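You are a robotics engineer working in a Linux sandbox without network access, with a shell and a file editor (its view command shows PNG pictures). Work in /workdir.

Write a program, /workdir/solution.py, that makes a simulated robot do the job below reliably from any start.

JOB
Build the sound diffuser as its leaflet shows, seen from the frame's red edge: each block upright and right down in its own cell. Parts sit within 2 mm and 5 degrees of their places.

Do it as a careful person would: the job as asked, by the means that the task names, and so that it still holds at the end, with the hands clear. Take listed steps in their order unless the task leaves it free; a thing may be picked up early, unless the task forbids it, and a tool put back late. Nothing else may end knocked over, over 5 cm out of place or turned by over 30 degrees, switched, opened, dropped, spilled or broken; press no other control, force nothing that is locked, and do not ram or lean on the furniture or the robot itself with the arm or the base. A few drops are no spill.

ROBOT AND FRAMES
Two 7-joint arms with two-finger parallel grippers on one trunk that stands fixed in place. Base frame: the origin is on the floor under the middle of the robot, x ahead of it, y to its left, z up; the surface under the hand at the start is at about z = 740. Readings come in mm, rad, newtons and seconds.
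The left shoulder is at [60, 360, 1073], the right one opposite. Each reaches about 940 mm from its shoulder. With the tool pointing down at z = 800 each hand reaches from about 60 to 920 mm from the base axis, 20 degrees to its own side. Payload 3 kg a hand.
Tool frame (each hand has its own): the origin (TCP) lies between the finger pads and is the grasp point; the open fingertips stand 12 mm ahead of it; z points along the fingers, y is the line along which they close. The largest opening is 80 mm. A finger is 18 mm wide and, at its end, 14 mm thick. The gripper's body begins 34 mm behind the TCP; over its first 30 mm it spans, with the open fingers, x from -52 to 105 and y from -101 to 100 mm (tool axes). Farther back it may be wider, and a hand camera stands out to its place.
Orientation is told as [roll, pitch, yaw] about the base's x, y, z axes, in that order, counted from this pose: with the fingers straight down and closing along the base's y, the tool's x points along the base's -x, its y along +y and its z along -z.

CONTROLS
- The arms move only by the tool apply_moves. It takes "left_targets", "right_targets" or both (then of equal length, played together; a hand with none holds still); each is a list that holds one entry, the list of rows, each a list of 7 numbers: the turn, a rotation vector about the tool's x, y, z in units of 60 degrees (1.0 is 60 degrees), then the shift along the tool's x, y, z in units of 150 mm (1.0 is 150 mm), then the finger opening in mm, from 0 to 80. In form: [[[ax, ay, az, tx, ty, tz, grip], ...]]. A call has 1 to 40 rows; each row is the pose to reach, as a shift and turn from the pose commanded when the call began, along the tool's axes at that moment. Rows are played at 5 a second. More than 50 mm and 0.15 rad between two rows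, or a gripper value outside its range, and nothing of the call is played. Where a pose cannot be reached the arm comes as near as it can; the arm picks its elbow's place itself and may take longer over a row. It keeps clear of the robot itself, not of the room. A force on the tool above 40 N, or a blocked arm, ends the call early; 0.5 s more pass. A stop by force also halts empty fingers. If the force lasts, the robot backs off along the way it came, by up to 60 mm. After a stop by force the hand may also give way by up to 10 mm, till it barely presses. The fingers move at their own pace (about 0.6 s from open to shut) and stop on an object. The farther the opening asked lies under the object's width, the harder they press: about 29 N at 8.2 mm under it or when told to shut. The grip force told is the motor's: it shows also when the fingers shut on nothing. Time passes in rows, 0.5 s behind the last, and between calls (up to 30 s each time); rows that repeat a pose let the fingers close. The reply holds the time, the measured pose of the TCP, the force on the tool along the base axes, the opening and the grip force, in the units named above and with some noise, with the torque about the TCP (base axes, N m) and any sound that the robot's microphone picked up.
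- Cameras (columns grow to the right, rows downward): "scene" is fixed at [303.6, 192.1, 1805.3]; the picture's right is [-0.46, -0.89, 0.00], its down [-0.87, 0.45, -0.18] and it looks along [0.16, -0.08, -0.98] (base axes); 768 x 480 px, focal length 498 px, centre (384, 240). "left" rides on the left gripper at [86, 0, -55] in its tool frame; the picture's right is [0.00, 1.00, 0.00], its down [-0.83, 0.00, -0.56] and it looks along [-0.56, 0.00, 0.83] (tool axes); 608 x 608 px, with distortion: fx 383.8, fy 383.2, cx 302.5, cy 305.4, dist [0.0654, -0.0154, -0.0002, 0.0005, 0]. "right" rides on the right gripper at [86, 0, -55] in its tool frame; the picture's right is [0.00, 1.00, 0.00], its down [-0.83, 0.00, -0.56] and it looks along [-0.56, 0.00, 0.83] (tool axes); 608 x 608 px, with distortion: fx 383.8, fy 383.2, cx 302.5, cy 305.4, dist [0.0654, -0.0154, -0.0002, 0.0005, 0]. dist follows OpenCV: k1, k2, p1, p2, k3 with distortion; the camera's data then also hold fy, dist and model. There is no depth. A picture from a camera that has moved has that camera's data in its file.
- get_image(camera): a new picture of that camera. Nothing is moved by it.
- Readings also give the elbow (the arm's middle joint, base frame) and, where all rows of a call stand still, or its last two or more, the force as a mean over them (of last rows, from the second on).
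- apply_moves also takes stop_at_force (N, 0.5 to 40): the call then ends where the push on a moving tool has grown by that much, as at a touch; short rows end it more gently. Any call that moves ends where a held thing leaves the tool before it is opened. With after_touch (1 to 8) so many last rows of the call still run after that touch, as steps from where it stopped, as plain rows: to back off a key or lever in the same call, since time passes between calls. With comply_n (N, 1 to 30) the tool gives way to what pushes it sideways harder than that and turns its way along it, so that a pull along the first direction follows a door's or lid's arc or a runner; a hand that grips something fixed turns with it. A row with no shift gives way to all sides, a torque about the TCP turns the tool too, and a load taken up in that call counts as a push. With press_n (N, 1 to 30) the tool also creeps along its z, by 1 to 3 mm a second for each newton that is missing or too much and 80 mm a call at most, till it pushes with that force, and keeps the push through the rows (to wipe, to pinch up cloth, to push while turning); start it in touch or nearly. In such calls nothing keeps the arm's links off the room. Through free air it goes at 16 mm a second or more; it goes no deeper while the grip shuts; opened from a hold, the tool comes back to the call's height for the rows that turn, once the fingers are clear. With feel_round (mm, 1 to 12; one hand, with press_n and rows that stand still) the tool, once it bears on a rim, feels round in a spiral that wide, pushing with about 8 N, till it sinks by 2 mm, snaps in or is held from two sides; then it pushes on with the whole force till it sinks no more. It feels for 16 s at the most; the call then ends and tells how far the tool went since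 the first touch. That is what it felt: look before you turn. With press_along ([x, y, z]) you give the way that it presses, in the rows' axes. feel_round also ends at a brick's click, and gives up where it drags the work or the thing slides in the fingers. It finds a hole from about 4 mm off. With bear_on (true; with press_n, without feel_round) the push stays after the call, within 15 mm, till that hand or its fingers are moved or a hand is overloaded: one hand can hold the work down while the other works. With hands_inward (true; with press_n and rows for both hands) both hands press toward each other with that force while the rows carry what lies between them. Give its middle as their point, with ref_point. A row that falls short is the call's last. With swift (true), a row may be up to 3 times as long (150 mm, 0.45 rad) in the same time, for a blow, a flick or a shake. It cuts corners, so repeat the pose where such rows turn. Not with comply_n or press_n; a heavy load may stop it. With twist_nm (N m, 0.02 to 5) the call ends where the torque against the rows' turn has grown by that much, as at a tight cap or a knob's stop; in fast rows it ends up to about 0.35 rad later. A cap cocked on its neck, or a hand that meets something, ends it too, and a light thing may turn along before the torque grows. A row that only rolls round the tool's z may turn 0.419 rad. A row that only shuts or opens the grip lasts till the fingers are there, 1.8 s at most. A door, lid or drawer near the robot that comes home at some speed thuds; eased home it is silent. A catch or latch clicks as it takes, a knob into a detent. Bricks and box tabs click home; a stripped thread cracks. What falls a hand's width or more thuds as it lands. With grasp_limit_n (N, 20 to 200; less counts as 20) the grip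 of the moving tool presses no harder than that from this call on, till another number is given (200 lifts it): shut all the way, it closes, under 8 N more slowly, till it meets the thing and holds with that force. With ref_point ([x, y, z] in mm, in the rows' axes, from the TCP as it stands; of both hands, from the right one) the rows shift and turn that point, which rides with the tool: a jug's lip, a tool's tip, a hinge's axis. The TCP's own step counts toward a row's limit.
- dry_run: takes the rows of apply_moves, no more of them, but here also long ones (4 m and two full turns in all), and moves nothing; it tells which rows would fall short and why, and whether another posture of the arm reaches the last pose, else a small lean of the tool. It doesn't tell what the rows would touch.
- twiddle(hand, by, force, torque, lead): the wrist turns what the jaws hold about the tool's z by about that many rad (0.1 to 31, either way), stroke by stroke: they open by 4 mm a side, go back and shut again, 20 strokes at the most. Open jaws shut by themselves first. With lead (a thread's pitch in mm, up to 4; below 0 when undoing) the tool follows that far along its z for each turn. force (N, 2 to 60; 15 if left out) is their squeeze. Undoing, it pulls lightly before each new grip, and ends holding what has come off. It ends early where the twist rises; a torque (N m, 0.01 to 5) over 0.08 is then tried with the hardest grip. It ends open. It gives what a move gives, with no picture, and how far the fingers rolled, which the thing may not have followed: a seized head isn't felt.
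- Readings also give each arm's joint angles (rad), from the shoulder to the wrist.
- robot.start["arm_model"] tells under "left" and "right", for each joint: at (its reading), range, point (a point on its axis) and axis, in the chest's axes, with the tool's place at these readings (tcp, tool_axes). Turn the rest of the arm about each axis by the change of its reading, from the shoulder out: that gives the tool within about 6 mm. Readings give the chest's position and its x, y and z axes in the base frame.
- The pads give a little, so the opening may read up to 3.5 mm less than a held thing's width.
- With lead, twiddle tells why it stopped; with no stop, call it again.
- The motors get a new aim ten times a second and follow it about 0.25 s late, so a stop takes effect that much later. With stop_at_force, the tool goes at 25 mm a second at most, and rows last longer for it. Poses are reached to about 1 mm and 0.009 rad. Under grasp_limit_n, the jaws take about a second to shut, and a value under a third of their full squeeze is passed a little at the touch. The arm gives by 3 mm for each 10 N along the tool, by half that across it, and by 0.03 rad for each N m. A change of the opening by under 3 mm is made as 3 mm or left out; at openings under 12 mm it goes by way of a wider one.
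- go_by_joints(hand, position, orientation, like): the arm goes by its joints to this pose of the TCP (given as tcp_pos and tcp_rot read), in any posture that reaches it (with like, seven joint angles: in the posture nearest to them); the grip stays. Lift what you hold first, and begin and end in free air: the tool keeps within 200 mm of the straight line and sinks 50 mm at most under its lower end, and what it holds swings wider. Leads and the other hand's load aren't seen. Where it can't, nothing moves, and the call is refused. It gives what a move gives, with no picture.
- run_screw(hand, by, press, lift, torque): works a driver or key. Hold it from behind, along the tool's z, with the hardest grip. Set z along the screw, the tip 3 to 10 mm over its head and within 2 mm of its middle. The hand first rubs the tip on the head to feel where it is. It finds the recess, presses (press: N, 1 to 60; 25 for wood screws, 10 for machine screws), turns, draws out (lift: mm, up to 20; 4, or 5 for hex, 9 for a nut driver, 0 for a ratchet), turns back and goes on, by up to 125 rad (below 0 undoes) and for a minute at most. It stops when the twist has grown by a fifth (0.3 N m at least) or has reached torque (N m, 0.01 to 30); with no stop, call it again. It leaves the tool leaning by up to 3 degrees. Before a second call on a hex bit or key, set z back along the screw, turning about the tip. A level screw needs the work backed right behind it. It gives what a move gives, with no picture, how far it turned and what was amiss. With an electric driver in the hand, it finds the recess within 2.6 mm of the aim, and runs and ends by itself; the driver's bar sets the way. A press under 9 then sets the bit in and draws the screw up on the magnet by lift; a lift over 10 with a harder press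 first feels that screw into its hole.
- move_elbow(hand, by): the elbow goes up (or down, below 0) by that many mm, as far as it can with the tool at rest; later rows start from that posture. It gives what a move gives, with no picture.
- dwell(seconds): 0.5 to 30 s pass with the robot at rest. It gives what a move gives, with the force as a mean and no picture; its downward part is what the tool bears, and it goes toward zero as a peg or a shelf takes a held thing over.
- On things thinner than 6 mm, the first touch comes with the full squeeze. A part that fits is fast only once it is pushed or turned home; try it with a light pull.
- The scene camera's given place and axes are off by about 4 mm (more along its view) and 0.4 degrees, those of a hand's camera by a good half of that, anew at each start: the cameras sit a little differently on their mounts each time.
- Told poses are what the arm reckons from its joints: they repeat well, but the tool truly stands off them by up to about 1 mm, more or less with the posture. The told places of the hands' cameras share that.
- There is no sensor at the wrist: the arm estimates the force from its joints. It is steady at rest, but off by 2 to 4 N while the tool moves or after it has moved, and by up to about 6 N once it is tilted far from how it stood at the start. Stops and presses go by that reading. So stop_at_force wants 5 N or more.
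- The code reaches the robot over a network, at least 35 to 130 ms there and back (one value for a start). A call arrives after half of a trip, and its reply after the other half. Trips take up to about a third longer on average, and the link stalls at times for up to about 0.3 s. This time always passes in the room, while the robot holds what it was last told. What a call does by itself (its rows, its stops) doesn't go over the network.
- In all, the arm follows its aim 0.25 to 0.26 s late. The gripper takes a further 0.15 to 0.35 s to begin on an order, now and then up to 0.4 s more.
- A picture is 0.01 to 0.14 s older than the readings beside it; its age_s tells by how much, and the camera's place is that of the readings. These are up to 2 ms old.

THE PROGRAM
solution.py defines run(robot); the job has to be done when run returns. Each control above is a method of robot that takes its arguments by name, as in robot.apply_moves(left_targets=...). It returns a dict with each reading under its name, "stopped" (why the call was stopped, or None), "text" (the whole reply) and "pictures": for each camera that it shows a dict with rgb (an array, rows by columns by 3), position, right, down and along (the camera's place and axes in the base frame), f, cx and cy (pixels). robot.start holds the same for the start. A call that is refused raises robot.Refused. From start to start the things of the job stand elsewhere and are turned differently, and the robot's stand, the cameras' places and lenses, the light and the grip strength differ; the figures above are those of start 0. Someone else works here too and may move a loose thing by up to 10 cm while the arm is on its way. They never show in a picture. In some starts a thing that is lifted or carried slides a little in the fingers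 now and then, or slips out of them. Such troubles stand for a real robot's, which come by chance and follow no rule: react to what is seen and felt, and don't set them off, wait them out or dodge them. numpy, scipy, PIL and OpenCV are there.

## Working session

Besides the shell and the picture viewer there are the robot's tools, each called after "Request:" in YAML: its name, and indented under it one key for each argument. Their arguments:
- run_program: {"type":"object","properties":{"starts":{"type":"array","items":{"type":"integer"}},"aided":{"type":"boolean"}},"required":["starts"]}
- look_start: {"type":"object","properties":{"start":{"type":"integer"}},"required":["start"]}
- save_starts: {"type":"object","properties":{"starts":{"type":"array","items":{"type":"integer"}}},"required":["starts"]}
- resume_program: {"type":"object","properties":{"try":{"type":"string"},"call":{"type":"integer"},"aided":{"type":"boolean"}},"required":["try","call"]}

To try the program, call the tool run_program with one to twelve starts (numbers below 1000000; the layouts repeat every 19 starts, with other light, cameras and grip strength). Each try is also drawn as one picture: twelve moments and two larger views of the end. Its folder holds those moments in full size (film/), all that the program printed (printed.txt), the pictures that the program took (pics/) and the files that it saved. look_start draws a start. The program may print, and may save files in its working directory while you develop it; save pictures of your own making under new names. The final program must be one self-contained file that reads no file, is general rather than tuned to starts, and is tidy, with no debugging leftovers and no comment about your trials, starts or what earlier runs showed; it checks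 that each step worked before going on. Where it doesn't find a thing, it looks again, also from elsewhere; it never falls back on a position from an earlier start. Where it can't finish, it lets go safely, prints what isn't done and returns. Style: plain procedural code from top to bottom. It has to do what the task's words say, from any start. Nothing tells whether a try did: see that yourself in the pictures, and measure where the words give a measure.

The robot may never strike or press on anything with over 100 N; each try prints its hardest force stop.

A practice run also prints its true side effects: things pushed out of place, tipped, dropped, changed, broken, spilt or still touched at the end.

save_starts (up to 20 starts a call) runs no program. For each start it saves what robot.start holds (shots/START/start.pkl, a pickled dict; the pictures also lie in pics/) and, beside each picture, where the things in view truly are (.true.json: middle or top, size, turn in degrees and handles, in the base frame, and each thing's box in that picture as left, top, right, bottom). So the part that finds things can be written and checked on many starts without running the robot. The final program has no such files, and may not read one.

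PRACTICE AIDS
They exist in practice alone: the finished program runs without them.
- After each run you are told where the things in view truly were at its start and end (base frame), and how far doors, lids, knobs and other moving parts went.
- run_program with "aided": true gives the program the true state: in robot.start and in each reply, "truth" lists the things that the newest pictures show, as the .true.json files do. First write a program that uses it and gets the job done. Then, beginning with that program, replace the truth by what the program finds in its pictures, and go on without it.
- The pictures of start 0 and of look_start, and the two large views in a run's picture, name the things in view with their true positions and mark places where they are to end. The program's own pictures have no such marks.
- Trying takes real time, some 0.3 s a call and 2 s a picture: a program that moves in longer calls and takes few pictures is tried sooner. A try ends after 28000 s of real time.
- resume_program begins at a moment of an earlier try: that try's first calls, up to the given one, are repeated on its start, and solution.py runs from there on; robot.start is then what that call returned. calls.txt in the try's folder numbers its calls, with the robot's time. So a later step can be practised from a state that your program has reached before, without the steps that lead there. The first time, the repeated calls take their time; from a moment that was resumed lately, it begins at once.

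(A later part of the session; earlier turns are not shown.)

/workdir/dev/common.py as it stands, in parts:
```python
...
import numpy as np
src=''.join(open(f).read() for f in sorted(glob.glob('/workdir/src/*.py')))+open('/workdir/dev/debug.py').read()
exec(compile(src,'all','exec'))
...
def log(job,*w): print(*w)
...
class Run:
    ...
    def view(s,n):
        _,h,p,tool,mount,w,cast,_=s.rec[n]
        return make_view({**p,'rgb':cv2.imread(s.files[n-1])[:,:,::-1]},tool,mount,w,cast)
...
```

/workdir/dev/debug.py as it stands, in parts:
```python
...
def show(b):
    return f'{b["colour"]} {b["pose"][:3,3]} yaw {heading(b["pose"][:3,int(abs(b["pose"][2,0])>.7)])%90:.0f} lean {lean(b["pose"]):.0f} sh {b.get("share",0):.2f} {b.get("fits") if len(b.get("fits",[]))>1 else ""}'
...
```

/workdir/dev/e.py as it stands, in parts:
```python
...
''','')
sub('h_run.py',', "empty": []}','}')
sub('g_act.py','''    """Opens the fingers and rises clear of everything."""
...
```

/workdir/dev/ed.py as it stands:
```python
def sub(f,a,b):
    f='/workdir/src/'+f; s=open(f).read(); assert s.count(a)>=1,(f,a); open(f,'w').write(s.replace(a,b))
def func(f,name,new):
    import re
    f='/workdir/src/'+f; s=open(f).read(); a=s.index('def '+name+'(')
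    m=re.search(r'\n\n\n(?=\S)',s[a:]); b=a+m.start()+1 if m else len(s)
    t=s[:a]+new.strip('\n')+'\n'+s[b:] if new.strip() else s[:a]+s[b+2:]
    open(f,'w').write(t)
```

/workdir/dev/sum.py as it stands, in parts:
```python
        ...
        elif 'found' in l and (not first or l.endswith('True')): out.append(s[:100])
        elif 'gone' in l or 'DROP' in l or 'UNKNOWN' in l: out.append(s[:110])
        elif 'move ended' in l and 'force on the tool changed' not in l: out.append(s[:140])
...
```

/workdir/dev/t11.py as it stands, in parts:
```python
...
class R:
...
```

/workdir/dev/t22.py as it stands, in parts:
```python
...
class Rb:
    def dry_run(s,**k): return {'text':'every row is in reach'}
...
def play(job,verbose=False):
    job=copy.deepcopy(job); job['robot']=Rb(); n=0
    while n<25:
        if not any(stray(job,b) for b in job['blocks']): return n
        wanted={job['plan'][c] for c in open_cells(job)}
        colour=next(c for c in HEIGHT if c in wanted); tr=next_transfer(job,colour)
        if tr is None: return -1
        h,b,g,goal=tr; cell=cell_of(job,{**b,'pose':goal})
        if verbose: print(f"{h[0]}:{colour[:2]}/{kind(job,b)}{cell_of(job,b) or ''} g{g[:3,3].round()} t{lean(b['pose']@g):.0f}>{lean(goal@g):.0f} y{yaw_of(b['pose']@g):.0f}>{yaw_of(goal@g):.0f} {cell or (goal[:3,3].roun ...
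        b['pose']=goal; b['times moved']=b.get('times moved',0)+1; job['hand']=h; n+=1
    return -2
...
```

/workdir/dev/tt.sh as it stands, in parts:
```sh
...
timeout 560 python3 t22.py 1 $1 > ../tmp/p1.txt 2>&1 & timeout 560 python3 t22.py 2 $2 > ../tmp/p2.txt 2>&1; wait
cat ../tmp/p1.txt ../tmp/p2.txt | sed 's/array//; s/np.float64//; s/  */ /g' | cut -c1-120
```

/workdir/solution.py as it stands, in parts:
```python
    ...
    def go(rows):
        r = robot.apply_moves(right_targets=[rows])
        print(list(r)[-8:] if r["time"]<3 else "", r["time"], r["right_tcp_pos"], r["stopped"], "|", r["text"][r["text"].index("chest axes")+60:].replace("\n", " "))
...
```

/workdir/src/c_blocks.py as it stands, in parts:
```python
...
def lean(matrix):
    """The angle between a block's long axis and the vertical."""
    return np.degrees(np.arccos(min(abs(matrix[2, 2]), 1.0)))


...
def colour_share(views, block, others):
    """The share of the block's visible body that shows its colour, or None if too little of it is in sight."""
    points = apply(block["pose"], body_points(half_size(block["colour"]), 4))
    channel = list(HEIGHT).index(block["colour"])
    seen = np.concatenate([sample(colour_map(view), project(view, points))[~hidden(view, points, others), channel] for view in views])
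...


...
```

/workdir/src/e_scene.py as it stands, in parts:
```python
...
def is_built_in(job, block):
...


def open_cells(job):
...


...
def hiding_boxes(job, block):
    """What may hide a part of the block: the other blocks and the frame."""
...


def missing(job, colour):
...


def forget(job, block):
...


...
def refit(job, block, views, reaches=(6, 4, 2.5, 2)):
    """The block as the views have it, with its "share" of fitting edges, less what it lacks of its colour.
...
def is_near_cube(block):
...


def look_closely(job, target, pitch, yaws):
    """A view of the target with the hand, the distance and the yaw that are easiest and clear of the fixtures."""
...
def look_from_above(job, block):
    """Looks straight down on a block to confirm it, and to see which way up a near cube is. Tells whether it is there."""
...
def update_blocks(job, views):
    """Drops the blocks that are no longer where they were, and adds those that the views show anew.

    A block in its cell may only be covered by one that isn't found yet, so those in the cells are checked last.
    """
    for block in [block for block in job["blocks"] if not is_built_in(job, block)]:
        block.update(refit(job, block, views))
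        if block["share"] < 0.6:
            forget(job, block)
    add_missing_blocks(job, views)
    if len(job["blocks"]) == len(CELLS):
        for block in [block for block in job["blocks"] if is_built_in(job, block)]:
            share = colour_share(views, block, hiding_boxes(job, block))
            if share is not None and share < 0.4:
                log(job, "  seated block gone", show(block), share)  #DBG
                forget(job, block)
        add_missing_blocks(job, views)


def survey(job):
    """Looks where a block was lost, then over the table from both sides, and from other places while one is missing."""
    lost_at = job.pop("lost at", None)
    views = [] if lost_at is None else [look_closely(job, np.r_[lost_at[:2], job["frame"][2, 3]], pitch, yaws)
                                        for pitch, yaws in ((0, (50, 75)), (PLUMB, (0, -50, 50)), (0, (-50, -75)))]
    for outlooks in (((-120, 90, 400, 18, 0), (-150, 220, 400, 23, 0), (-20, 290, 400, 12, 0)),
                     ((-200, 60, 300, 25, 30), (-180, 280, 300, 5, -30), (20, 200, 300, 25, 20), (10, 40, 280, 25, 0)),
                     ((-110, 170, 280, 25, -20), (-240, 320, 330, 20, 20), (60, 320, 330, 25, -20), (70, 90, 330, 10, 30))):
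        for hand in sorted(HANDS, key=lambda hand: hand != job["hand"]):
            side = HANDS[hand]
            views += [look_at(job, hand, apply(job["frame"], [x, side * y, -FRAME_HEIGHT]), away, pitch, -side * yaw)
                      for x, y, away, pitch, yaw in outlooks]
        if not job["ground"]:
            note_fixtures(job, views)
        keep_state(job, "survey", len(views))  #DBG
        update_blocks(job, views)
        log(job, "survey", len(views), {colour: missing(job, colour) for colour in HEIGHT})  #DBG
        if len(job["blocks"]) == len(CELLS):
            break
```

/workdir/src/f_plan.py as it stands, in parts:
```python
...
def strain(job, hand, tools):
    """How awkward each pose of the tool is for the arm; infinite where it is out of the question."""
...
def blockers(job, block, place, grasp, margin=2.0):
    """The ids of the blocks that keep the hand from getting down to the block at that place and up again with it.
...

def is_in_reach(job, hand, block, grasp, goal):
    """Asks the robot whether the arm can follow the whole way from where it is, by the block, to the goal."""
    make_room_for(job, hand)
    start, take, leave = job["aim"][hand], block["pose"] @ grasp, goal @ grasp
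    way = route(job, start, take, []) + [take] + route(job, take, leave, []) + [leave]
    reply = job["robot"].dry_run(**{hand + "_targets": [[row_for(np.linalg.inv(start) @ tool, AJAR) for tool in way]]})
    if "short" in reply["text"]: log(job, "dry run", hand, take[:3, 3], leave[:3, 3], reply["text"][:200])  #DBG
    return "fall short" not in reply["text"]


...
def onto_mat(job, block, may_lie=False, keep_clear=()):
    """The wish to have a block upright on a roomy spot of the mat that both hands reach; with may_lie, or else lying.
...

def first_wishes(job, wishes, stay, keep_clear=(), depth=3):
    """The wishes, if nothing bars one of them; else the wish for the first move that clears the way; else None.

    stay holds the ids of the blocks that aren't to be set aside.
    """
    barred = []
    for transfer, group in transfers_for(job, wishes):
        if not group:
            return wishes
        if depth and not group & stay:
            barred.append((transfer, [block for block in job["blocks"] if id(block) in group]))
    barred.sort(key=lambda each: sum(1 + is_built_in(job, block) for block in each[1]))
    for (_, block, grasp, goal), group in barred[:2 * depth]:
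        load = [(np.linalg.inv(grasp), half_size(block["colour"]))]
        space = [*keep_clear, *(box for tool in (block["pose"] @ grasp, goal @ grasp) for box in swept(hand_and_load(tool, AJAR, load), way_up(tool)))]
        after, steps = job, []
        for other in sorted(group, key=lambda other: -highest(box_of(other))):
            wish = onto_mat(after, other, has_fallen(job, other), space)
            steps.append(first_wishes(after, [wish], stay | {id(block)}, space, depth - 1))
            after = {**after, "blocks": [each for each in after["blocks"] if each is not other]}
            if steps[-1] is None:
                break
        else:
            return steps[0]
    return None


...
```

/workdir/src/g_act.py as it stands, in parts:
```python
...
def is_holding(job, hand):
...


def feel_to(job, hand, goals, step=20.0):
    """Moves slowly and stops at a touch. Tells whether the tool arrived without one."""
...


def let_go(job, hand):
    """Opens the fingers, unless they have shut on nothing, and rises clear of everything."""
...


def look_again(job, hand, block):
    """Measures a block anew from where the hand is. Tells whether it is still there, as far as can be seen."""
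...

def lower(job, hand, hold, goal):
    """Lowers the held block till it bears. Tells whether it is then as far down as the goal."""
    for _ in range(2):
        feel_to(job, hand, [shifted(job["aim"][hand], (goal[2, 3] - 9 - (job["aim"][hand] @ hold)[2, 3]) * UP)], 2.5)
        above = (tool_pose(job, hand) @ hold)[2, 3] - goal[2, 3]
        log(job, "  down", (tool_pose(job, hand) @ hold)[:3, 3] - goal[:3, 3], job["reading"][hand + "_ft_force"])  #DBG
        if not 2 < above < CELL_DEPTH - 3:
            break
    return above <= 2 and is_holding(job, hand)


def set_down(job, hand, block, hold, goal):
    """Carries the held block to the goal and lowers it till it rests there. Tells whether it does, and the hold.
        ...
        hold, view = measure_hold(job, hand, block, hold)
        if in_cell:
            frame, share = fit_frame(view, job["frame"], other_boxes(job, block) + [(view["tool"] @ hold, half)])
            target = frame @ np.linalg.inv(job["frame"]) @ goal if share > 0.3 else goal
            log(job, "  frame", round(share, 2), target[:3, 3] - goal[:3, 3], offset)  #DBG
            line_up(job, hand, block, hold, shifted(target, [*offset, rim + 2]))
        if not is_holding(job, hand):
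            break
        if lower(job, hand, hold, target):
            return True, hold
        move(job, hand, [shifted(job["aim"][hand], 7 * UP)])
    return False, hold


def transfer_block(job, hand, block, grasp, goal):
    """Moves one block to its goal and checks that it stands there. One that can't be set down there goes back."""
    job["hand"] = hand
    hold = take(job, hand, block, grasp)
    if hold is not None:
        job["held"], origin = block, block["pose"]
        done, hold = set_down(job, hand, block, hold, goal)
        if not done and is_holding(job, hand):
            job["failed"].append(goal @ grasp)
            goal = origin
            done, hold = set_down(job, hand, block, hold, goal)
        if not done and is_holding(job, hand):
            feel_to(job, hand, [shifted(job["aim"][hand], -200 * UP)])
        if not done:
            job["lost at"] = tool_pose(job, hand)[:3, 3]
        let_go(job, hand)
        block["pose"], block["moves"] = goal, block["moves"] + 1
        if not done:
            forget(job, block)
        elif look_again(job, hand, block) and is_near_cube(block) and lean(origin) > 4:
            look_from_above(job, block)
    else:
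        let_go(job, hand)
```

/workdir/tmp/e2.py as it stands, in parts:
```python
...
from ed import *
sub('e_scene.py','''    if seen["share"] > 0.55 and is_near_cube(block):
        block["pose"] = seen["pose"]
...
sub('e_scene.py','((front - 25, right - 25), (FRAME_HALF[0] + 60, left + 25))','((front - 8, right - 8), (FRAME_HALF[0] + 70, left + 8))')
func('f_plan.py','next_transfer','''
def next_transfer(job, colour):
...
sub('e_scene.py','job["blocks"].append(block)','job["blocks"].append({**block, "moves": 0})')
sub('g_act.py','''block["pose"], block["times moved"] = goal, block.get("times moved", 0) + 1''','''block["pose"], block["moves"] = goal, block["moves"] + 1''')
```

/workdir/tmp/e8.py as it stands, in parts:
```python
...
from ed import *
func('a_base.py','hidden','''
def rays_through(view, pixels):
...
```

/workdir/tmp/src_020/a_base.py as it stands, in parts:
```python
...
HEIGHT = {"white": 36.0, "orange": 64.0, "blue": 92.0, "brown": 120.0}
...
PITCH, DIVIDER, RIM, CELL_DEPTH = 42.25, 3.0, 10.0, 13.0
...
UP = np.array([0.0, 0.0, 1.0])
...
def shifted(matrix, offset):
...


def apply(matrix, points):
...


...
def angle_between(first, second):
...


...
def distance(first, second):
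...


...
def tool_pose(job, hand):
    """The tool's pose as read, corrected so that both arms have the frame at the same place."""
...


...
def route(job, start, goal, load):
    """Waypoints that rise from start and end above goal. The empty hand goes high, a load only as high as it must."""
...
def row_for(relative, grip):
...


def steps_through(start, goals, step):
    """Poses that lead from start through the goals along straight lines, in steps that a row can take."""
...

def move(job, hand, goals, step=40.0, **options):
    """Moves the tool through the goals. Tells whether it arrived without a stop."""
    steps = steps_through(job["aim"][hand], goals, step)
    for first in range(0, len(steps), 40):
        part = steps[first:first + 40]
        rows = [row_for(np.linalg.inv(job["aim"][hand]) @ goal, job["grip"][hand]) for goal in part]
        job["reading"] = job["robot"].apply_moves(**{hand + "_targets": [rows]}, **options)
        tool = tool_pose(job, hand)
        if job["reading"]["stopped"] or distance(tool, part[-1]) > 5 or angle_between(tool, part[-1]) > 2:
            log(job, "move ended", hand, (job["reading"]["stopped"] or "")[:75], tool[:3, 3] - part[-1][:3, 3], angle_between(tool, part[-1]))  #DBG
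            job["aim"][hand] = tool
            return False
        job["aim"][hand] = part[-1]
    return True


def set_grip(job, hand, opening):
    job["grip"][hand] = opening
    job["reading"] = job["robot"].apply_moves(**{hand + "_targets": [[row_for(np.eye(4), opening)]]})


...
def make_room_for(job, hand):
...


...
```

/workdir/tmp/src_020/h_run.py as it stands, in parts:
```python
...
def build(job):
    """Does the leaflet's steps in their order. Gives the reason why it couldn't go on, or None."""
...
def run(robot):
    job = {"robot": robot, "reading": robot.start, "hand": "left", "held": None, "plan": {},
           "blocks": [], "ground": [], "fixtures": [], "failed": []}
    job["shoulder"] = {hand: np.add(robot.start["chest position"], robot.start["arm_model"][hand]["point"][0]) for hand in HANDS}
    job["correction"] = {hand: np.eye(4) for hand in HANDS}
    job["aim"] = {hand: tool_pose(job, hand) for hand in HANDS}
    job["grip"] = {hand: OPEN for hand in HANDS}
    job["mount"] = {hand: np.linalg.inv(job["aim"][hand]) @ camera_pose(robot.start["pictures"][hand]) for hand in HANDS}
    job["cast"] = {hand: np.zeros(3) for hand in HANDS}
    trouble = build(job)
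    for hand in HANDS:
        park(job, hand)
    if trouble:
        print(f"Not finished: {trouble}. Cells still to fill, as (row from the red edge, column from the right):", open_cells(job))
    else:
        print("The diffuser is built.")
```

```bash
cd /workdir; cat > tmp/e3.py <<'EOF'
import sys; sys.path.insert(0,'/workdir/dev')
from ed import *
func('a_base.py','move','''
def move(job, hand, goals, step=40.0, **options):
    """Moves the tool through the goals. Tells whether it arrived without a stop."""
    steps = steps_through(job["aim"][hand], goals, step)
    for first in range(0, len(steps), 40):
        part = steps[first:first + 40]
        rows = [row_for(np.linalg.inv(job["aim"][hand]) @ goal, job["grip"][hand]) for goal in part]
        job["reading"] = job["robot"].apply_moves(**{hand + "_targets": [rows]}, **options)
        stopped = job["reading"]["stopped"]
        if not stopped and distance(tool_pose(job, hand), part[-1]) > 3:
            log(job, "settling", hand, tool_pose(job, hand)[:3, 3] - part[-1][:3, 3])  #DBG
            job["reading"] = job["robot"].dwell(seconds=0.8)
        tool = tool_pose(job, hand)
        miss = max(distance(tool, part[-1]), 3 * angle_between(tool, part[-1]))
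        job["aim"][hand] = tool if stopped or miss > 4 else part[-1]
        if stopped or miss > 4: log(job, "move ended", hand, (stopped or "")[:75], tool[:3, 3] - part[-1][:3, 3], angle_between(tool, part[-1]))  #DBG
        if stopped or miss > 8:
            return False
    return True
''')
func('f_plan.py','is_in_reach','''
def can_follow(job, hand, way):
    """Asks the robot whether the arm can follow these poses from where it is."""
    make_room_for(job, hand)
    rows = [row_for(np.linalg.inv(job["aim"][hand]) @ tool, job["grip"][hand]) for tool in way]
    reply = job["robot"].dry_run(**{hand + "_targets": [rows]})
    if "short" in reply["text"]: log(job, "dry run", hand, way[3][:3, 3], way[-1][:3, 3], reply["text"][:200])  #DBG
    return "fall short" not in reply["text"]


def is_in_reach(job, hand, block, grasp, goal):
    """Whether the arm can go to the block and on with it to the goal."""
    take, leave = block["pose"] @ grasp, goal @ grasp
    return can_follow(job, hand, route(job, job["aim"][hand], take, []) + [take] + route(job, take, leave, []) + [leave])
''')
sub('f_plan.py','''def first_wishes(''','''def spare_place(job, hand, block, hold):
    """A pose on the mat in which the block can be set down as it is held, or None."""
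    _, goals, costs = onto_mat(job, block, True)
    grasp = np.linalg.inv(hold)
    costs = costs + strain(job, hand, goals @ grasp)
    for goal in goals[np.argsort(costs)[:np.isfinite(costs).sum()]]:
        if blockers(job, block, goal, grasp) == frozenset() and can_follow(job, hand, route(job, job["aim"][hand], goal @ grasp, []) + [goal @ grasp]):
            return goal
    return None


def first_wishes(''')
func('g_act.py','lower','''
def lower(job, hand, hold, goal):
    """Lowers the held block till it bears. Tells how far above the goal it is then."""
    for _ in range(2):
        feel_to(job, hand, [shifted(job["aim"][hand], (goal[2, 3] - 9 - (job["aim"][hand] @ hold)[2, 3]) * UP)], 2.5)
        above = (tool_pose(job, hand) @ hold)[2, 3] - goal[2, 3]
        log(job, "  down", (tool_pose(job, hand) @ hold)[:3, 3] - goal[:3, 3], job["reading"][hand + "_ft_force"])  #DBG
        if not 2 < above < CELL_DEPTH - 3:
            break
    return above
''')
sub('g_act.py','''        if lower(job, hand, hold, target):
            return True, hold
        move(job, hand, [shifted(job["aim"][hand], 7 * UP)])
''','''        above = lower(job, hand, hold, target)
        if above <= 2:
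            return is_holding(job, hand), hold
        move(job, hand, [shifted(job["aim"][hand], 7 * UP)])
        if above > rim + 5 and offset != (0, 0):
            break
''')
func('g_act.py','transfer_block','''
def put_down_here(job, hand):
    """Lowers a block that is still held till it bears, and lets go."""
    if job["held"] is not None and is_holding(job, hand):
        feel_to(job, hand, [shifted(job["aim"][hand], -300 * UP)])
    job["lost at"] = tool_pose(job, hand)[:3, 3]
    let_go(job, hand)


def transfer_block(job, hand, block, grasp, goal):
    """Moves one block to its goal and checks that it stands there. One that can't be set down there goes onto the mat."""
    job["hand"] = hand
    hold = take(job, hand, block, grasp)
    if hold is None:
        let_go(job, hand)
        return
    job["held"], origin = block, block["pose"]
    for _ in range(4):
        is_down, hold = set_down(job, hand, block, hold, goal)
        if is_down or not is_holding(job, hand):
            break
        job["failed"].append(goal @ np.linalg.inv(hold))
        spare = spare_place(job, hand, block, hold)
        goal = origin if spare is None else spare
        log(job, "  FALLBACK", spare is not None, goal[:3, 3], lean(goal))  #DBG
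    if not is_down:
        put_down_here(job, hand)
        forget(job, block)
        return
    let_go(job, hand)
    block.update(pose=goal, moves=block["moves"] + 1)
    if look_again(job, hand, block) and is_near_cube(block) and lean(origin) > 4:
        look_from_above(job, block)
''')
sub('h_run.py','''    trouble = build(job)
''','''    try:
        trouble = build(job)
    except robot.Refused as refusal:
        trouble = f"the robot refused a call ({refusal})"
        put_down_here(job, job["hand"])
''')
sub('e_scene.py','''            share = colour_share(views, block, hiding_boxes(job, block))
            if share is not None and share < 0.4:
                log(job, "  seated block gone", show(block), share)  #DBG
''','''            if colour_share(views, block, hiding_boxes(job, block)) is not None and refit(job, block, views)["share"] < 0.45:
                log(job, "  seated block gone", show(block), refit(job, block, views)["share"])  #DBG
''')
EOF
python3 tmp/e3.py; sed -i "s/b\['times moved'\]=b.get('times moved',0)+1/b['moves']=b.get('moves',0)+1/" dev/drops.py dev/t11.py dev/t19.py dev/t22.py
sed -i "s/job=copy.deepcopy(job); job\['robot'\]=Rb(); n=0/job=copy.deepcopy(job); job['robot']=Rb(); n=0; [b.setdefault('moves',b.get('times moved',0)) for b in job['blocks']]/" dev/t22.py
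sed -i "s/elif 'gone' in l or/elif 'FALLBACK' in l or 'gone' in l or/" dev/sum.py
cat > dev/t27.py <<'EOF'
# offline: seated check on final surveys, and add_missing_blocks on saved survey states
from common import *
import common
def lfa(job,b): print('   (above)',show(b)); return b['share']>.75
common.look_from_above=lfa
for a in sys.argv[1:]:
    name,n=a.split(':'); R=Run(name); S=[s for s in R.states if s[0]=='survey']
    tag,n,job,more=S[-1] if n=='end' else [s for s in S if s[1]>=int(n)][0]
    ns=[k for k in sorted(R.rec) if k<=n][-more[0]:]; V=[R.view(k) for k in ns]; t=time.time()
    print(a,len(V),{c:missing(job,c) for c in HEIGHT},'min seated',min([(round(refit(job,b,V)['share'],2),b['colour']) for b in job['blocks'] if is_built_in(job,b)]+[(9,'')]))
    update_blocks(job,V); print('   ->',{c:missing(job,c) for c in HEIGHT},'%.0fs'%(time.time()-t),flush=True)
EOF
cd dev; export OMP_NUM_THREADS=1; (python3 t27.py 018_start0:end 018_start7:end 018_start13:end 018_start14:end 018_start15:end 016_start3:end 016_start9:end 016_start10:end 019_start16:end 019_start16:30 019_start16:93 019_start16:114 > ../tmp/p1.txt 2>&1 &  python3 t27.py 019_start12:40 019_start12:88 019_start17:40 019_start18:40 019_start18:118 019_start18:178 019_start18:228 018_start12:35 > ../tmp/p2.txt 2>&1; wait); cat ../tmp/p1.txt ../tmp/p2.txt | sed "s/'//g; s/np.float64//; s/  */ /g" | cut -c1-130
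```

```text
018_start0:end 6 {white: 0, orange: 0, blue: 0, brown: 0} min seated ((-0.55), white)
 -> {white: 0, orange: 0, blue: 0, brown: 0} 3s
018_start7:end 6 {white: 0, orange: 0, blue: 0, brown: 0} min seated ((-0.3), white)
 -> {white: 0, orange: 0, blue: 0, brown: 0} 3s
018_start13:end 6 {white: 0, orange: 0, blue: 0, brown: 0} min seated ((-0.45), white)
 -> {white: 0, orange: 0, blue: 0, brown: 0} 3s
018_start14:end 6 {white: 0, orange: 0, blue: 0, brown: 0} min seated ((-0.5), white)
 -> {white: 0, orange: 0, blue: 0, brown: 0} 3s
018_start15:end 6 {white: 0, orange: 0, blue: 0, brown: 0} min seated ((-0.45), white)
 -> {white: 0, orange: 0, blue: 0, brown: 0} 2s
016_start3:end 6 {white: 0, orange: 0, blue: 0, brown: 0} min seated ((-0.55), white)
 -> {white: 0, orange: 0, blue: 0, brown: 0} 2s
016_start9:end 6 {white: 0, orange: 0, blue: 0, brown: 0} min seated ((-0.6), white)
 seated block gone orange [ 708.77 -151.21 791.38] yaw 90 lean 0 sh 0.93 0.4375
 -> {white: 0, orange: 1, blue: 0, brown: 0} 15s
016_start10:end 6 {white: 0, orange: 0, blue: 0, brown: 0} min seated ((-0.6), white)
 -> {white: 0, orange: 0, blue: 0, brown: 0} 3s
019_start16:end 6 {white: 0, orange: 0, blue: 0, brown: 0} min seated ((-0.25), white)
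 -> {white: 0, orange: 0, blue: 0, brown: 0} 3s
019_start16:30 9 {white: 1, orange: 0, blue: 0, brown: 0} min seated ((0.96), white)
 (above) white [481.02 -44.69 790.13] yaw 17 lean 0 sh 0.83 
 found white [481.02 -44.69 790.13] yaw 17 lean 0 sh 0.83 True
 -> {white: 0, orange: 0, blue: 0, brown: 0} 16s
019_start16:93 9 {white: 0, orange: 0, blue: 1, brown: 0} min seated ((0.72), white)
 found blue [483.79 147.36 769.11] yaw 90 lean 90 sh 0.86 True
 -> {white: 0, orange: 0, blue: 0, brown: 0} 17s
019_start16:114 9 {white: 0, orange: 0, blue: 1, brown: 0} min seated ((0.78), white)
 found blue [ 427.49 -250.05 780.41] yaw 51 lean 73 sh 0.91 True
 -> {white: 0, orange: 0, blue: 0, brown: 0} 18s
019_start12:40 9 {white: 0, orange: 0, blue: 0, brown: 1} min seated ((0.16), white)
 found brown [ 638.67 -146.94 803.92] yaw 40 lean 74 sh 0.94 True
 -> {white: 0, orange: 0, blue: 0, brown: 0} 17s
019_start12:88 9 {white: 1, orange: 0, blue: 0, brown: 0} min seated ((0.92), white)
 (above) white [ 664.69 -194.01 790.04] yaw 72 lean 50 sh 0.97 
 found white [ 664.69 -194.01 790.04] yaw 72 lean 50 sh 0.97 True
 -> {white: 0, orange: 0, blue: 0, brown: 0} 16s
019_start17:40 9 {white: 1, orange: 0, blue: 0, brown: 0} min seated ((0.84), white)
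 (above) white [657.64 30.35 789.97] yaw 67 lean 0 sh 0.78 
 found white [657.64 30.35 789.97] yaw 67 lean 0 sh 0.78 True
 -> {white: 0, orange: 0, blue: 0, brown: 0} 16s
019_start18:40 9 {white: 1, orange: 0, blue: 0, brown: 0} min seated ((0.93), white)
 (above) white [ 403.93 -185.16 768.74] yaw 2 lean 0 sh 0.72 
 (above) white [ 405.21 -185.15 769.72] yaw 1 lean 90 sh 0.61 
 -> {white: 1, orange: 0, blue: 0, brown: 0} 26s
019_start18:118 9 {white: 0, orange: 1, blue: 0, brown: 0} min seated ((0.87), white)
 found orange [ 499.2 -151.6 804.74] yaw 16 lean 0 sh 0.91 True
 -> {white: 0, orange: 0, blue: 0, brown: 0} 17s
019_start18:178 9 {white: 0, orange: 0, blue: 0, brown: 1} min seated ((0.25), orange)
 found brown [484.25 74.79 826.63] yaw 90 lean 17 sh 0.93 True
 -> {white: 0, orange: 0, blue: 0, brown: 0} 17s
019_start18:228 6 {white: 0, orange: 0, blue: 0, brown: 1} min seated ((-0.35), white)
 found brown [481.35 75.8 826.68] yaw 0 lean 32 sh 0.93 True
 -> {white: 0, orange: 0, blue: 0, brown: 0} 11s
018_start12:35 6 {white: 1, orange: 0, blue: 0, brown: 0} min seated ((0.91), white)
 (above) white [706.11 -18.13 790.8 ] yaw 66 lean 58 sh 0.90 
 found white [706.11 -18.13 790.8 ] yaw 66 lean 58 sh 0.90 True
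 -> {white: 0, orange: 0, blue: 0, brown: 0} 8s
```

```bash
cd /workdir; cat > tmp/e4.py <<'EOF'
import sys; sys.path.insert(0,'/workdir/dev')
from ed import *
sub('e_scene.py','''            if colour_share(views, block, hiding_boxes(job, block)) is not None and refit(job, block, views)["share"] < 0.45:
                log(job, "  seated block gone", show(block), refit(job, block, views)["share"])  #DBG
''','''            share = colour_share(views, block, hiding_boxes(job, block))
            if not open_cells(job): log(job, "  seated", block["colour"], share)  #DBG
            if share is not None and share < 0.4:
                log(job, "  seated block gone", show(block), share)  #DBG
''')
sub('e_scene.py','''    """Looks where a block was lost, then over the table from both sides, and from other places while one is missing."""
    lost_at = job.pop("lost at", None)
    views = [] if lost_at is None else [look_closely(job, np.r_[lost_at[:2], job["frame"][2, 3]], pitch, yaws)
                                        for pitch, yaws in ((0, (50, 75)), (PLUMB, (0, -50, 50)), (0, (-50, -75)))]
''','''    """Looks over the table from both sides, and from other places while a block is missing.

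    Close looks come first: at where a block was lost, or down into the frame once it is full.
    """
    views = []
    if "lost at" in job:
        target = np.r_[job.pop("lost at")[:2], job["frame"][2, 3]]
        views = [look_closely(job, target, pitch, yaws) for pitch, yaws in ((0, (50, 75)), (PLUMB, (0, -50, 50)), (0, (-50, -75)))]
    elif not open_cells(job):
        views = [look_closely(job, apply(job["frame"], [0, y, 60]), PLUMB, (0,)) for y in (-85, 0, 85)]
''')
EOF
python3 tmp/e4.py; dev/build.sh dev/exp5.py
```

```text
1462 solution.py
```

Request:
run_program:
  starts: [12,17,18,16]
  aided: true

```text
start 12: the program ran to its end; ended at 490 s after 261 calls; force stops 0; side effects: none; picture: runs/022_start12/film.png
truly, at the start (base frame, mm): white diffuser block middle [478.0, 54.0, 768.0], turned 11.0 degrees; white diffuser block middle [467.0, -160.0, 768.0], turned -43.0 degrees; white diffuser block middle [459.0, 196.0, 768.0], turned 108.0 degrees; white diffuser block middle [486.0, -278.0, 768.0], turned -90.0 degrees; orange diffuser block middle [486.0, 118.0, 782.0], turned -87.0 degrees; orange diffuser block middle [486.0, -352.0, 782.0], turned -94.0 degrees; orange diffuser block middle [561.0, 192.0, 782.0], turned -90.0 degrees; orange diffuser block middle [561.0, -278.0, 782.0], turned -87.0 degrees; orange diffuser block middle [561.0, 118.0, 782.0], turned -94.0 degrees; blue diffuser block middle [561.0, -352.0, 796.0], turned -90.0 degrees; blue diffuser block middle [636.0, 192.0, 796.0], turned -87.0 degrees; blue diffuser block middle [636.0, -278.0, 796.0], turned -94.0 degrees; blue diffuser block middle [636.0, 118.0, 796.0], turned -90.0 degrees; blue diffuser block middle [636.0, -352.0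, 796.0], turned -87.0 degrees; brown diffuser block middle [711.0, 192.0, 810.0], turned -94.0 degrees; brown diffuser block middle [711.0, -278.0, 810.0], turned -90.0 degrees
truly, at the end (base frame, mm): white diffuser block middle [666.0, -59.0, 777.0], turned -90.0 degrees; white diffuser block middle [624.0, -101.0, 777.0], turned 0.0 degrees; white diffuser block middle [686.0, -148.0, 791.0], turned 92.0 degrees; white diffuser block middle [709.0, -17.0, 777.0], turned -90.0 degrees; orange diffuser block middle [486.0, 118.0, 782.0], turned -87.0 degrees; orange diffuser block middle [486.0, -352.0, 782.0], turned -94.0 degrees; orange diffuser block middle [483.0, -150.0, 782.0], turned -90.0 degrees; orange diffuser block middle [561.0, -278.0, 782.0], turned -87.0 degrees; orange diffuser block middle [561.0, 118.0, 782.0], turned -94.0 degrees; blue diffuser block middle [561.0, -352.0, 796.0], turned -90.0 degrees; blue diffuser block middle [636.0, 192.0, 796.0], turned -87.0 degrees; blue diffuser block middle [636.0, -278.0, 796.0], turned -94.0 degrees; blue diffuser block middle [636.0, 118.0, 796.0], turned -90.0 degrees; blue diffuser block middle [636.0, -352.0, 796.0], turned -87.0 degrees; brown diffuser block middle [711.0, 192.0, 810.0], turned -94.0 degrees; brown diffuser block middle [711.0, -278.0, 810.0], turned -90.0 degrees
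Not finished: no white block was found that a hand can take and set in. Cells still to fill, as (row from the red edge, column from the right): [(0, 0), (0, 1), (0, 3), (0, 4), (0, 5), (1, 0), (1, 1), (1, 2), (1, 4), (1, 5), (2, 0), (2, 1), (2, 2), (2, 3), (2, 5)]

start 17: the program ran to its end; ended at 1306 s after 797 calls; force stops 0; side effects: none; picture: runs/022_start17/film.png
truly, at the start (base frame, mm): white diffuser block middle [486.0, 35.0, 768.0], turned -90.0 degrees; white diffuser block middle [457.0, -168.0, 768.0], turned -123.0 degrees; white diffuser block middle [486.0, 192.0, 768.0], turned -93.0 degrees; white diffuser block middle [486.0, -278.0, 768.0], turned -90.0 degrees; orange diffuser block middle [486.0, 118.0, 782.0], turned -87.0 degrees; orange diffuser block middle [477.0, -361.0, 782.0], turned 72.0 degrees; orange diffuser block middle [561.0, 216.0, 782.0], turned -134.0 degrees; orange diffuser block middle [568.0, -264.0, 782.0], turned 50.0 degrees; orange diffuser block middle [561.0, 118.0, 782.0], turned -94.0 degrees; blue diffuser block middle [561.0, -352.0, 796.0], turned -90.0 degrees; blue diffuser block middle [636.0, 192.0, 796.0], turned -87.0 degrees; blue diffuser block middle [636.0, -278.0, 796.0], turned -94.0 degrees; blue diffuser block middle [636.0, 118.0, 796.0], turned -90.0 degrees; blue diffuser block middle [636.0, -352.0, 796.0], turned -87.0 degrees; brown diffuser block middle [711.0, 192.0, 810.0], turned -94.0 degrees; brown diffuser block middle [711.0, -278.0, 810.0], turned -90.0 degrees
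truly, at the end (base frame, mm): white diffuser block middle [666.0, -59.0, 777.0], turned -180.0 degrees; white diffuser block middle [624.0, -100.0, 777.0], turned -90.0 degrees; white diffuser block middle [709.0, -16.0, 777.0], turned 0.0 degrees; white diffuser block middle [708.0, -185.0, 777.0], turned 0.0 degrees; orange diffuser block middle [709.0, -101.0, 791.0], turned -90.0 degrees; orange diffuser block middle [667.0, -185.0, 791.0], turned 0.0 degrees; orange diffuser block middle [666.0, 26.0, 791.0], turned -90.0 degrees; orange diffuser block middle [624.0, -143.0, 791.0], turned 91.0 degrees; orange diffuser block middle [624.0, -16.0, 791.0], turned -90.0 degrees; blue diffuser block middle [709.0, -143.0, 805.0], turned -90.0 degrees; blue diffuser block middle [708.0, 26.0, 805.0], turned -90.0 degrees; blue diffuser block middle [625.0, -59.0, 805.0], turned 0.0 degrees; blue diffuser block middle [667.0, -100.0, 805.0], turned -90.0 degrees; blue diffuser block middle [624.0, -186.0, 805.0], turned -90.0 degrees; brown diffuser block middle [624.0, 26.0, 819.0], turned -90.0 degrees; brown diffuser block middle [709.0, -59.0, 819.0], turned 1.0 degrees
The diffuser is built.

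start 18: the program ran to its end; ended at 1239 s after 740 calls; force stops 0; side effects: pressed on left lining with the arm or base; picture: runs/022_start18/film.png
truly, at the start (base frame, mm): white diffuser block middle [349.0, 57.0, 768.0], turned -118.0 degrees; white diffuser block middle [333.0, -133.0, 768.0], turned 75.0 degrees; white diffuser block middle [336.0, 242.0, 768.0], turned -93.0 degrees; white diffuser block middle [336.0, -228.0, 768.0], turned -90.0 degrees; orange diffuser block middle [336.0, 168.0, 782.0], turned -87.0 degrees; orange diffuser block middle [336.0, -302.0, 782.0], turned -94.0 degrees; orange diffuser block middle [411.0, 242.0, 782.0], turned -90.0 degrees; orange diffuser block middle [411.0, -228.0, 782.0], turned -87.0 degrees; orange diffuser block middle [411.0, 168.0, 782.0], turned -94.0 degrees; blue diffuser block middle [411.0, -302.0, 796.0], turned -90.0 degrees; blue diffuser block middle [486.0, 242.0, 796.0], turned -87.0 degrees; blue diffuser block middle [486.0, -228.0, 796.0], turned -94.0 degrees; blue diffuser block middle [486.0, 168.0, 796.0], turned -90.0 degrees; blue diffuser block middle [486.0, -302.0, 796.0], turned -87.0 degrees; brown diffuser block middle [561.0, 242.0, 810.0], turned -94.0 degrees; brown diffuser block middle [561.0, -228.0, 810.0], turned -90.0 degrees
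truly, at the end (base frame, mm): white diffuser block middle [516.0, -8.0, 777.0], turned -180.0 degrees; white diffuser block middle [474.0, -51.0, 777.0], turned 91.0 degrees; white diffuser block middle [558.0, 33.0, 777.0], turned -90.0 degrees; orange diffuser block middle [559.0, -51.0, 791.0], turned -89.0 degrees; orange diffuser block middle [516.0, -136.0, 791.0], turned 180.0 degrees; orange diffuser block middle [474.0, -94.0, 791.0], turned 90.0 degrees; orange diffuser block middle [475.0, 34.0, 791.0], turned -90.0 degrees; orange diffuser block middle [516.0, 76.0, 791.0], turned 0.0 degrees; blue diffuser block middle [516.0, -51.0, 805.0], turned -90.0 degrees; blue diffuser block middle [559.0, 75.0, 805.0], turned -90.0 degrees; blue diffuser block middle [559.0, -94.0, 805.0], turned -90.0 degrees; blue diffuser block middle [474.0, -8.0, 805.0], turned -90.0 degrees; blue diffuser block middle [475.0, -136.0, 805.0], turned -90.0 degrees; brown diffuser block middle [474.0, 76.0, 819.0], turned -91.0 degrees; brown diffuser block middle [635.0, -50.0, 765.0], turned 5.0 degrees; brown diffuser block middle [516.0, 33.0, 819.0], turned -90.0 degrees
Not finished: no brown block was found that a hand can take and set in. Cells still to fill, as (row from the red edge, column from the right): [(2, 3)]

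start 16: the program ran to its end; ended at 1284 s after 658 calls; force stops 0; side effects: none; picture: runs/022_start16/film.png
truly, at the start (base frame, mm): white diffuser block middle [319.0, 10.0, 768.0], turned 89.0 degrees; white diffuser block middle [344.0, -168.0, 768.0], turned -128.0 degrees; white diffuser block middle [336.0, 192.0, 768.0], turned -93.0 degrees; white diffuser block middle [336.0, -278.0, 768.0], turned -90.0 degrees; orange diffuser block middle [336.0, 118.0, 782.0], turned -87.0 degrees; orange diffuser block middle [336.0, -352.0, 782.0], turned -93.0 degrees; orange diffuser block middle [411.0, 192.0, 782.0], turned -90.0 degrees; orange diffuser block middle [411.0, -278.0, 782.0], turned -87.0 degrees; orange diffuser block middle [411.0, 118.0, 782.0], turned -94.0 degrees; blue diffuser block middle [411.0, -352.0, 796.0], turned -90.0 degrees; blue diffuser block middle [477.0, 220.0, 796.0], turned -59.0 degrees; blue diffuser block middle [486.0, -278.0, 796.0], turned -94.0 degrees; blue diffuser block middle [486.0, 118.0, 796.0], turned -90.0 degrees; blue diffuser block middle [486.0, -352.0, 796.0], turned -87.0 degrees; brown diffuser block middle [561.0, 192.0, 810.0], turned -94.0 degrees; brown diffuser block middle [561.0, -278.0, 810.0], turned -90.0 degrees
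truly, at the end (base frame, mm): white diffuser block middle [516.0, -58.0, 777.0], turned -90.0 degrees; white diffuser block middle [474.0, -101.0, 777.0], turned -90.0 degrees; white diffuser block middle [559.0, -16.0, 777.0], turned -90.0 degrees; white diffuser block middle [559.0, -185.0, 777.0], turned -180.0 degrees; orange diffuser block middle [559.0, -101.0, 791.0], turned -90.0 degrees; orange diffuser block middle [516.0, -185.0, 791.0], turned 180.0 degrees; orange diffuser block middle [516.0, 26.0, 791.0], turned 0.0 degrees; orange diffuser block middle [474.0, -143.0, 791.0], turned -90.0 degrees; orange diffuser block middle [474.0, -17.0, 791.0], turned -90.0 degrees; blue diffuser block middle [656.0, -101.0, 759.0], turned -162.0 degrees; blue diffuser block middle [517.0, -101.0, 805.0], turned -90.0 degrees; blue diffuser block middle [674.0, -272.0, 759.0], turned -139.0 degrees; blue diffuser block middle [474.0, -59.0, 805.0], turned -90.0 degrees; blue diffuser block middle [474.0, -186.0, 805.0], turned -89.0 degrees; brown diffuser block middle [561.0, 192.0, 810.0], turned -94.0 degrees; brown diffuser block middle [561.0, -278.0, 810.0], turned -90.0 degrees
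Not finished: no blue block was found that a hand can take and set in. Cells still to fill, as (row from the red edge, column from the right): [(0, 5), (1, 1), (1, 4), (2, 1), (2, 3), (2, 5)]
```

```bash
cd /workdir; python3 dev/sum.py 022 | grep -v "survey 9 {white: 0, orange: 0, blue: 0, brown: 0}" | cut -c1-140
```

```text
== 022_start12 transfers 7 downs 3 rim 0
     87.3 p23 look white [ 466.3 -158. 768.7] yaw 54 lean 0 sh -0.41 [-0.1 2.2 0. ]
     115.6 p30 found white [ 546.9 -185.4 768.7] yaw 46 lean 0 sh 0.82 False
     115.6 p30 survey 6 {white: 0, orange: 0, blue: 0, brown: 0}
     178.6 p42 move ended right stopped in row 11 (right hand): the held thing left the tool; the commanded [-189. 161.3 -1.1] 13.7
     209.5 p52 found white [495.2 165.1 768.7] yaw 15 lean 0 sh 0.89 False
     247.7 p57 T left orange [560.7 191.8 782.6] yaw 90 lean 0 g [ 0. 0. 21.] yaw 0 tilt 0 to (([ 470.6, -213. , 782.7]), 0) 0
     266.4 p59 DROP orange [-190.9 -96.6 114. ]
     293.5 p68 found orange [ 483. -149.8 782.6] yaw 90 lean 0 sh 0.96 False
     314.4 p70 DROP white [ 33.4 -89.6 117.9]
     366.0 p80 UNKNOWN white diffuser block [686.0, -148.0, 791.0] 0
     366.0 p80 survey 9 {white: 1, orange: 0, blue: 0, brown: 0}
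     381.4 p84 move ended right [-2.4 1.5 -2.9] 0.66
     426.0 p89 UNKNOWN white diffuser block [686.0, -148.0, 791.0] 0
     426.0 p89 survey 17 {white: 1, orange: 0, blue: 0, brown: 0}
     487.6 p98 UNKNOWN white diffuser block [686.0, -148.0, 791.0] 0
     487.6 p98 survey 25 {white: 1, orange: 0, blue: 0, brown: 0}
== 022_start16 transfers 20 downs 24 rim 9
     119.5 p28 DROP white [-0. 21.1 82.8]
     166.8 p38 UNKNOWN white diffuser block [485.0, -47.0, 791.0] 0
     166.8 p38 survey 9 {white: 1, orange: 0, blue: 0, brown: 0}
     193.5 p46 UNKNOWN white diffuser block [485.0, -47.0, 791.0] 0
     193.5 p46 survey 17 {white: 1, orange: 0, blue: 0, brown: 0}
     249.1 p54 UNKNOWN white diffuser block [485.0, -47.0, 791.0] 0
     249.1 p54 survey 25 {white: 1, orange: 0, blue: 0, brown: 0}
     313.3 p60 FALLBACK True [ 320.6 -122.5 768.9] 0.0
     356.3 p69 FALLBACK True [ 320.6 -122.5 768.9] 0.0
     409.1 p78 FALLBACK True [ 320.6 -122.5 768.9] 0.0
     516.0 p98 found white [484. -48.4 790.9] yaw 18 lean 0 sh 0.86 True
     516.0 p98 survey 6 {white: 0, orange: 0, blue: 0, brown: 0}
     537.5 p102 hold 0.56 SLID 0.97 0 0 [ 3.5 0. -1.9] [ 0.2 -0.2 -0.1]
     685.0 p127 DROP orange [-105. -198.5 136.3]
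     718.5 p136 found orange [ 409.5 -278.1 782.9] yaw 3 lean 0 sh 0.96 False
     736.0 p138 DROP orange [ -88.7 -164.9 157.3]
     768.2 p147 found orange [ 409.9 -278.4 782.9] yaw 3 lean 0 sh 0.91 False
     835.5 p157 move ended right [-3.9 1.2 -1. ] 0.85
     846.0 p159 DROP blue [ 32.4 -78.2 175. ]
     873.4 p168 found blue [ 654.8 -101.7 759.9] yaw 18 lean 90 sh 0.92 True
     919.2 p170 DROP blue [ 42.9 -64. 200.9]
     947.1 p179 UNKNOWN blue diffuser block [674.0, -272.0, 759.0] 90
     947.1 p179 survey 9 {white: 0, orange: 0, blue: 1, brown: 0}
     991.7 p187 UNKNOWN blue diffuser block [674.0, -272.0, 759.0] 90
     991.7 p187 survey 17 {white: 0, orange: 0, blue: 1, brown: 0}
    1045.9 p195 UNKNOWN blue diffuser block [674.0, -272.0, 759.0] 90
    1045.9 p195 survey 25 {white: 0, orange: 0, blue: 1, brown: 0}
    1161.0 p211 UNKNOWN blue diffuser block [674.0, -272.0, 759.0] 90
    1161.0 p211 survey 6 {white: 0, orange: 0, blue: 1, brown: 0}
    1199.7 p219 UNKNOWN blue diffuser block [674.0, -272.0, 759.0] 90
    1199.7 p219 survey 14 {white: 0, orange: 0, blue: 1, brown: 0}
    1248.0 p227 UNKNOWN blue diffuser block [674.0, -272.0, 759.0] 90
    1248.0 p227 survey 22 {white: 0, orange: 0, blue: 1, brown: 0}
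== 022_start17 transfers 31 downs 25 rim 4
     88.9 p23 move ended right stopped in row 5 (right hand): the held thing left the tool; the commanded [-148.2 -59.8 0.1] 30.37
     124.4 p33 found white [ 456.7 -168.7 767.8] yaw 56 lean 0 sh 0.90 False
     233.4 p47 DROP white [ 13.9 90.1 128.9]
     282.4 p57 UNKNOWN white diffuser block [660.0, 28.0, 791.0] 0
     282.4 p57 survey 9 {white: 1, orange: 0, blue: 0, brown: 0}
     346.4 p66 found white [659.9 27.3 789.8] yaw 70 lean 0 sh 0.85 True
     346.4 p66 survey 17 {white: 0, orange: 0, blue: 0, brown: 0}
     372.9 p71 T right brown [ 711.1 -277.8 809.8] yaw 1 lean 0 g [ 0. 0. 49.] yaw 1 tilt 0 to (([471.1, 207.4, 809.8]), 0) 0
     388.8 p73 DROP brown [-188. 267.6 203.8]
     413.6 p79 move ended left [-4.7 -1.2 -1.6] 0.37
     416.9 p82 found brown [480.4 251. 793.8] yaw 5 lean 63 sh 0.96 True
     416.9 p82 T left brown [480.4 251. 793.8] yaw 5 lean 63 g [ -7. 0. -27.] yaw -85 tilt 45 to (([471. , -62.6, 809.8]), 0) 0
     580.5 p106 DROP orange [ -76.9 -138.2 151.3]
     608.1 p115 found orange [ 562. -275.5 768.8] yaw 62 lean 90 sh 0.88 True
     627.5 p115 T right blue [ 636.1 -277.6 795.8] yaw 86 lean 0 g [ 0. 0. 35.] yaw -4 tilt 0 to (([471.1, 177.4, 795.8]), 0) 0
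     650.5 p120 T right orange [ 562. -275.5 768.8] yaw 62 lean 90 g [-19. 0. 28.] yaw 62 tilt 45 to (([471. , 87.4, 781.8]), 0) 0
     716.9 p132 DROP orange [ -94.8 -193.4 148.4]
     743.4 p141 found orange [ 543.5 -298.9 781.8] yaw 79 lean 0 sh 0.87 False
     784.0 p146 T left brown [709.6 96.4 809.8] yaw 24 lean 0 g [ 0. 0. 49.] yaw 24 tilt 0 to (([501. , 57.4, 809.8]), 0) 0
     873.8 p163 DROP blue [ -35.4 -206.1 156.3]
     902.0 p172 found blue [ 633.5 -315.6 795.8] yaw 3 lean 0 sh 0.93 False
     921.5 p174 DROP blue [ -38.7 -153.9 155.9]
     948.9 p183 found blue [ 629.5 -259.2 795.8] yaw 2 lean 0 sh 0.91 False
     967.8 p185 move ended right stopped in row 7 (right hand): the held thing left the tool; the commanded [ 3.8 -49.6 0.6] 1.23
     995.9 p194 found blue [ 629.8 -260. 795.8] yaw 2 lean 0 sh 0.91 False
    1080.4 p207 DROP blue [ 43.3 106.6 155.6]
    1101.0 p213 move ended left [-2.7 -1.8 2.6] 0.33
    1108.4 p216 found blue [708.5 26.1 803.8] yaw 90 lean 0 sh 0.98 False
    1147.0 p223 move ended right stopped in row 4 (right hand): the held thing left the tool; the commanded [-167.5 71.7 -57.8] 0.33
    1173.0 p232 found brown [499.7 56.6 809.8] yaw 0 lean 0 sh 0.97 False
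    1273.5 p251 frame 0.0 [0. 0. 0.] (0, 0)
== 022_start18 transfers 34 downs 25 rim 2
     81.5 p23 look white [ 334.4 -134.6 769. ] yaw 73 lean 0 sh -0.45 [ 1.6 -1.2 -0. ]
     105.1 p30 found white [ 412.1 -120.4 769. ] yaw 80 lean 0 sh 0.91 False
     105.1 p30 survey 6 {white: 0, orange: 0, blue: 0, brown: 0}
     245.6 p54 DROP orange [-83.8 104.3 115.6]
     272.4 p63 found orange [408. 96.8 782.5] yaw 1 lean 0 sh 0.88 False
     317.8 p70 DROP orange [-14.8 129.5 146.8]
     344.2 p79 found orange [492.9 67.4 792. ] yaw 28 lean 90 sh 0.90 True
     359.8 p79 T right orange [492.9 67.4 792. ] yaw 28 lean 90 g [ 0. 0. 21.] yaw 118 tilt 90 to (([320.3, -72.8, 770. ]), 90) 90
     395.0 p90 found orange [492.5 66.9 792. ] yaw 28 lean 90 sh 0.84 True
     395.0 p90 survey 6 {white: 0, orange: 0, blue: 0, brown: 0}
     417.8 p90 T right orange [492.5 66.9 792. ] yaw 28 lean 90 g [ 0. 0. 21.] yaw 118 tilt 90 to (([320.3, -72.8, 770. ]), 90) 90
     454.0 p95 move ended left [-5.4 -0.9 3.3] 0.5
     483.7 p100 move ended left [-2.5 0.6 -3.9] 0.47
     530.8 p107 DROP orange [-57.8 -96.6 155.2]
     557.4 p116 found orange [ 396.6 -160. 770. ] yaw 88 lean 90 sh 0.93 True
     557.4 p116 T left orange [ 396.6 -160. 770. ] yaw 88 lean 90 g [-7. 0. 0.] yaw -2 tilt 90 to (([320.7, 137.2, 770. ]), 90) -90
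     597.8 p121 T left orange [318.6 -72.5 770. ] yaw 90 lean 90 g [-14. 0. -21.] yaw -90 tilt 60 to (([320.3, -72.8, 783. ]), 0) 0
     653.8 p132 T left orange [321.4 137.9 770. ] yaw 90 lean 90 g [-14. 0. 0.] yaw -90 tilt 30 to (([ 320.1, -162.8, 783. ]), 0) 0
     721.6 p144 DROP blue [-42. 21.9 155. ]
     748.3 p153 found blue [419.9 -19. 784.4] yaw 41 lean 75 sh 0.97 True
     748.3 p153 T right blue [419.9 -19. 784.4] yaw 41 lean 75 g [-14. 0. 42.] yaw 41 tilt 60 to (([320.8, 197.2, 797. ]), 0) 0
     789.6 p158 move ended right [-1.2 -0.6 9.9] 0.49
     836.2 p166 DROP blue [ 30.6 -78.5 175.4]
     862.7 p175 found blue [519.2 -69.6 822.5] yaw 11 lean 71 sh 0.96 True
     862.7 p175 T left blue [519.2 -69.6 822.5] yaw 11 lean 71 g [ 0. 0. 35.] yaw -79 tilt 60 to (([ 320. , -222.8, 797. ]), 0) 0
     980.0 p193 DROP blue [ -39.9 -138.9 154.2]
    1006.7 p202 found blue [ 477.4 -201.4 797. ] yaw 1 lean 0 sh 0.93 False
    1130.2 p224 DROP brown [ 42.7 2.9 238.9]
    1149.4 p230 move ended right stopped in row 6 (right hand): the arm was blocked; the commanded pose is n [ 78.3 127.2 -7. ] 11.3
    1155.9 p231 move ended right stopped in row 3 (right hand): the arm was blocked (forearm on something ou [57. 94.8 -4.8] 11.12
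    1157.5 p231 move ended left stopped in row 2 (right hand): the arm was blocked (forearm on something ou [ 1. -116.3 4.3] 5.01
    1160.4 p232 move ended right stopped in row 2 (right hand): the arm was blocked (forearm on something ou [ 56.1 100.2 -7.4] 11.25
    1162.7 p232 move ended left stopped in row 5 (right hand): the arm was blocked (forearm on something ou [-33.2 -91.8 -1.1] 6.01
    1162.7 p233 found brown [634.9 -50.7 765.3] yaw 5 lean 89 sh 0.93 True
    1175.5 p233 move ended left stopped in row 2 (right hand): the arm was blocked (forearm on something ou [ 127.7 -409.9 -15. ] 18.0
    1177.1 p233 move ended left stopped in row 1 (right hand): the arm was blocked (forearm on something ou [ 127.4 -409.5 -14.7] 18.0
    1179.1 p233 move ended right stopped in row 2 (right hand): the arm was blocked (forearm on something ou [-175.8 -179. 166.3] 12.24
    1182.7 p233 move ended left stopped in row 2 (right hand): the arm was blocked (forearm on something ou [ 126.2 -407.1 -14. ] 18.0
    1183.7 p233 move ended left stopped in row 2 (right hand): the arm was blocked (forearm on something ou [ 124.6 -404. -13.6] 17.88
    1185.5 p233 move ended right stopped in row 2 (right hand): the arm was blocked (forearm on something ou [-175.2 -178.7 164.9] 84.35
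    1234.5 p244 survey 6 {white: 0, orange: 0, blue: 0, brown: 0}
```

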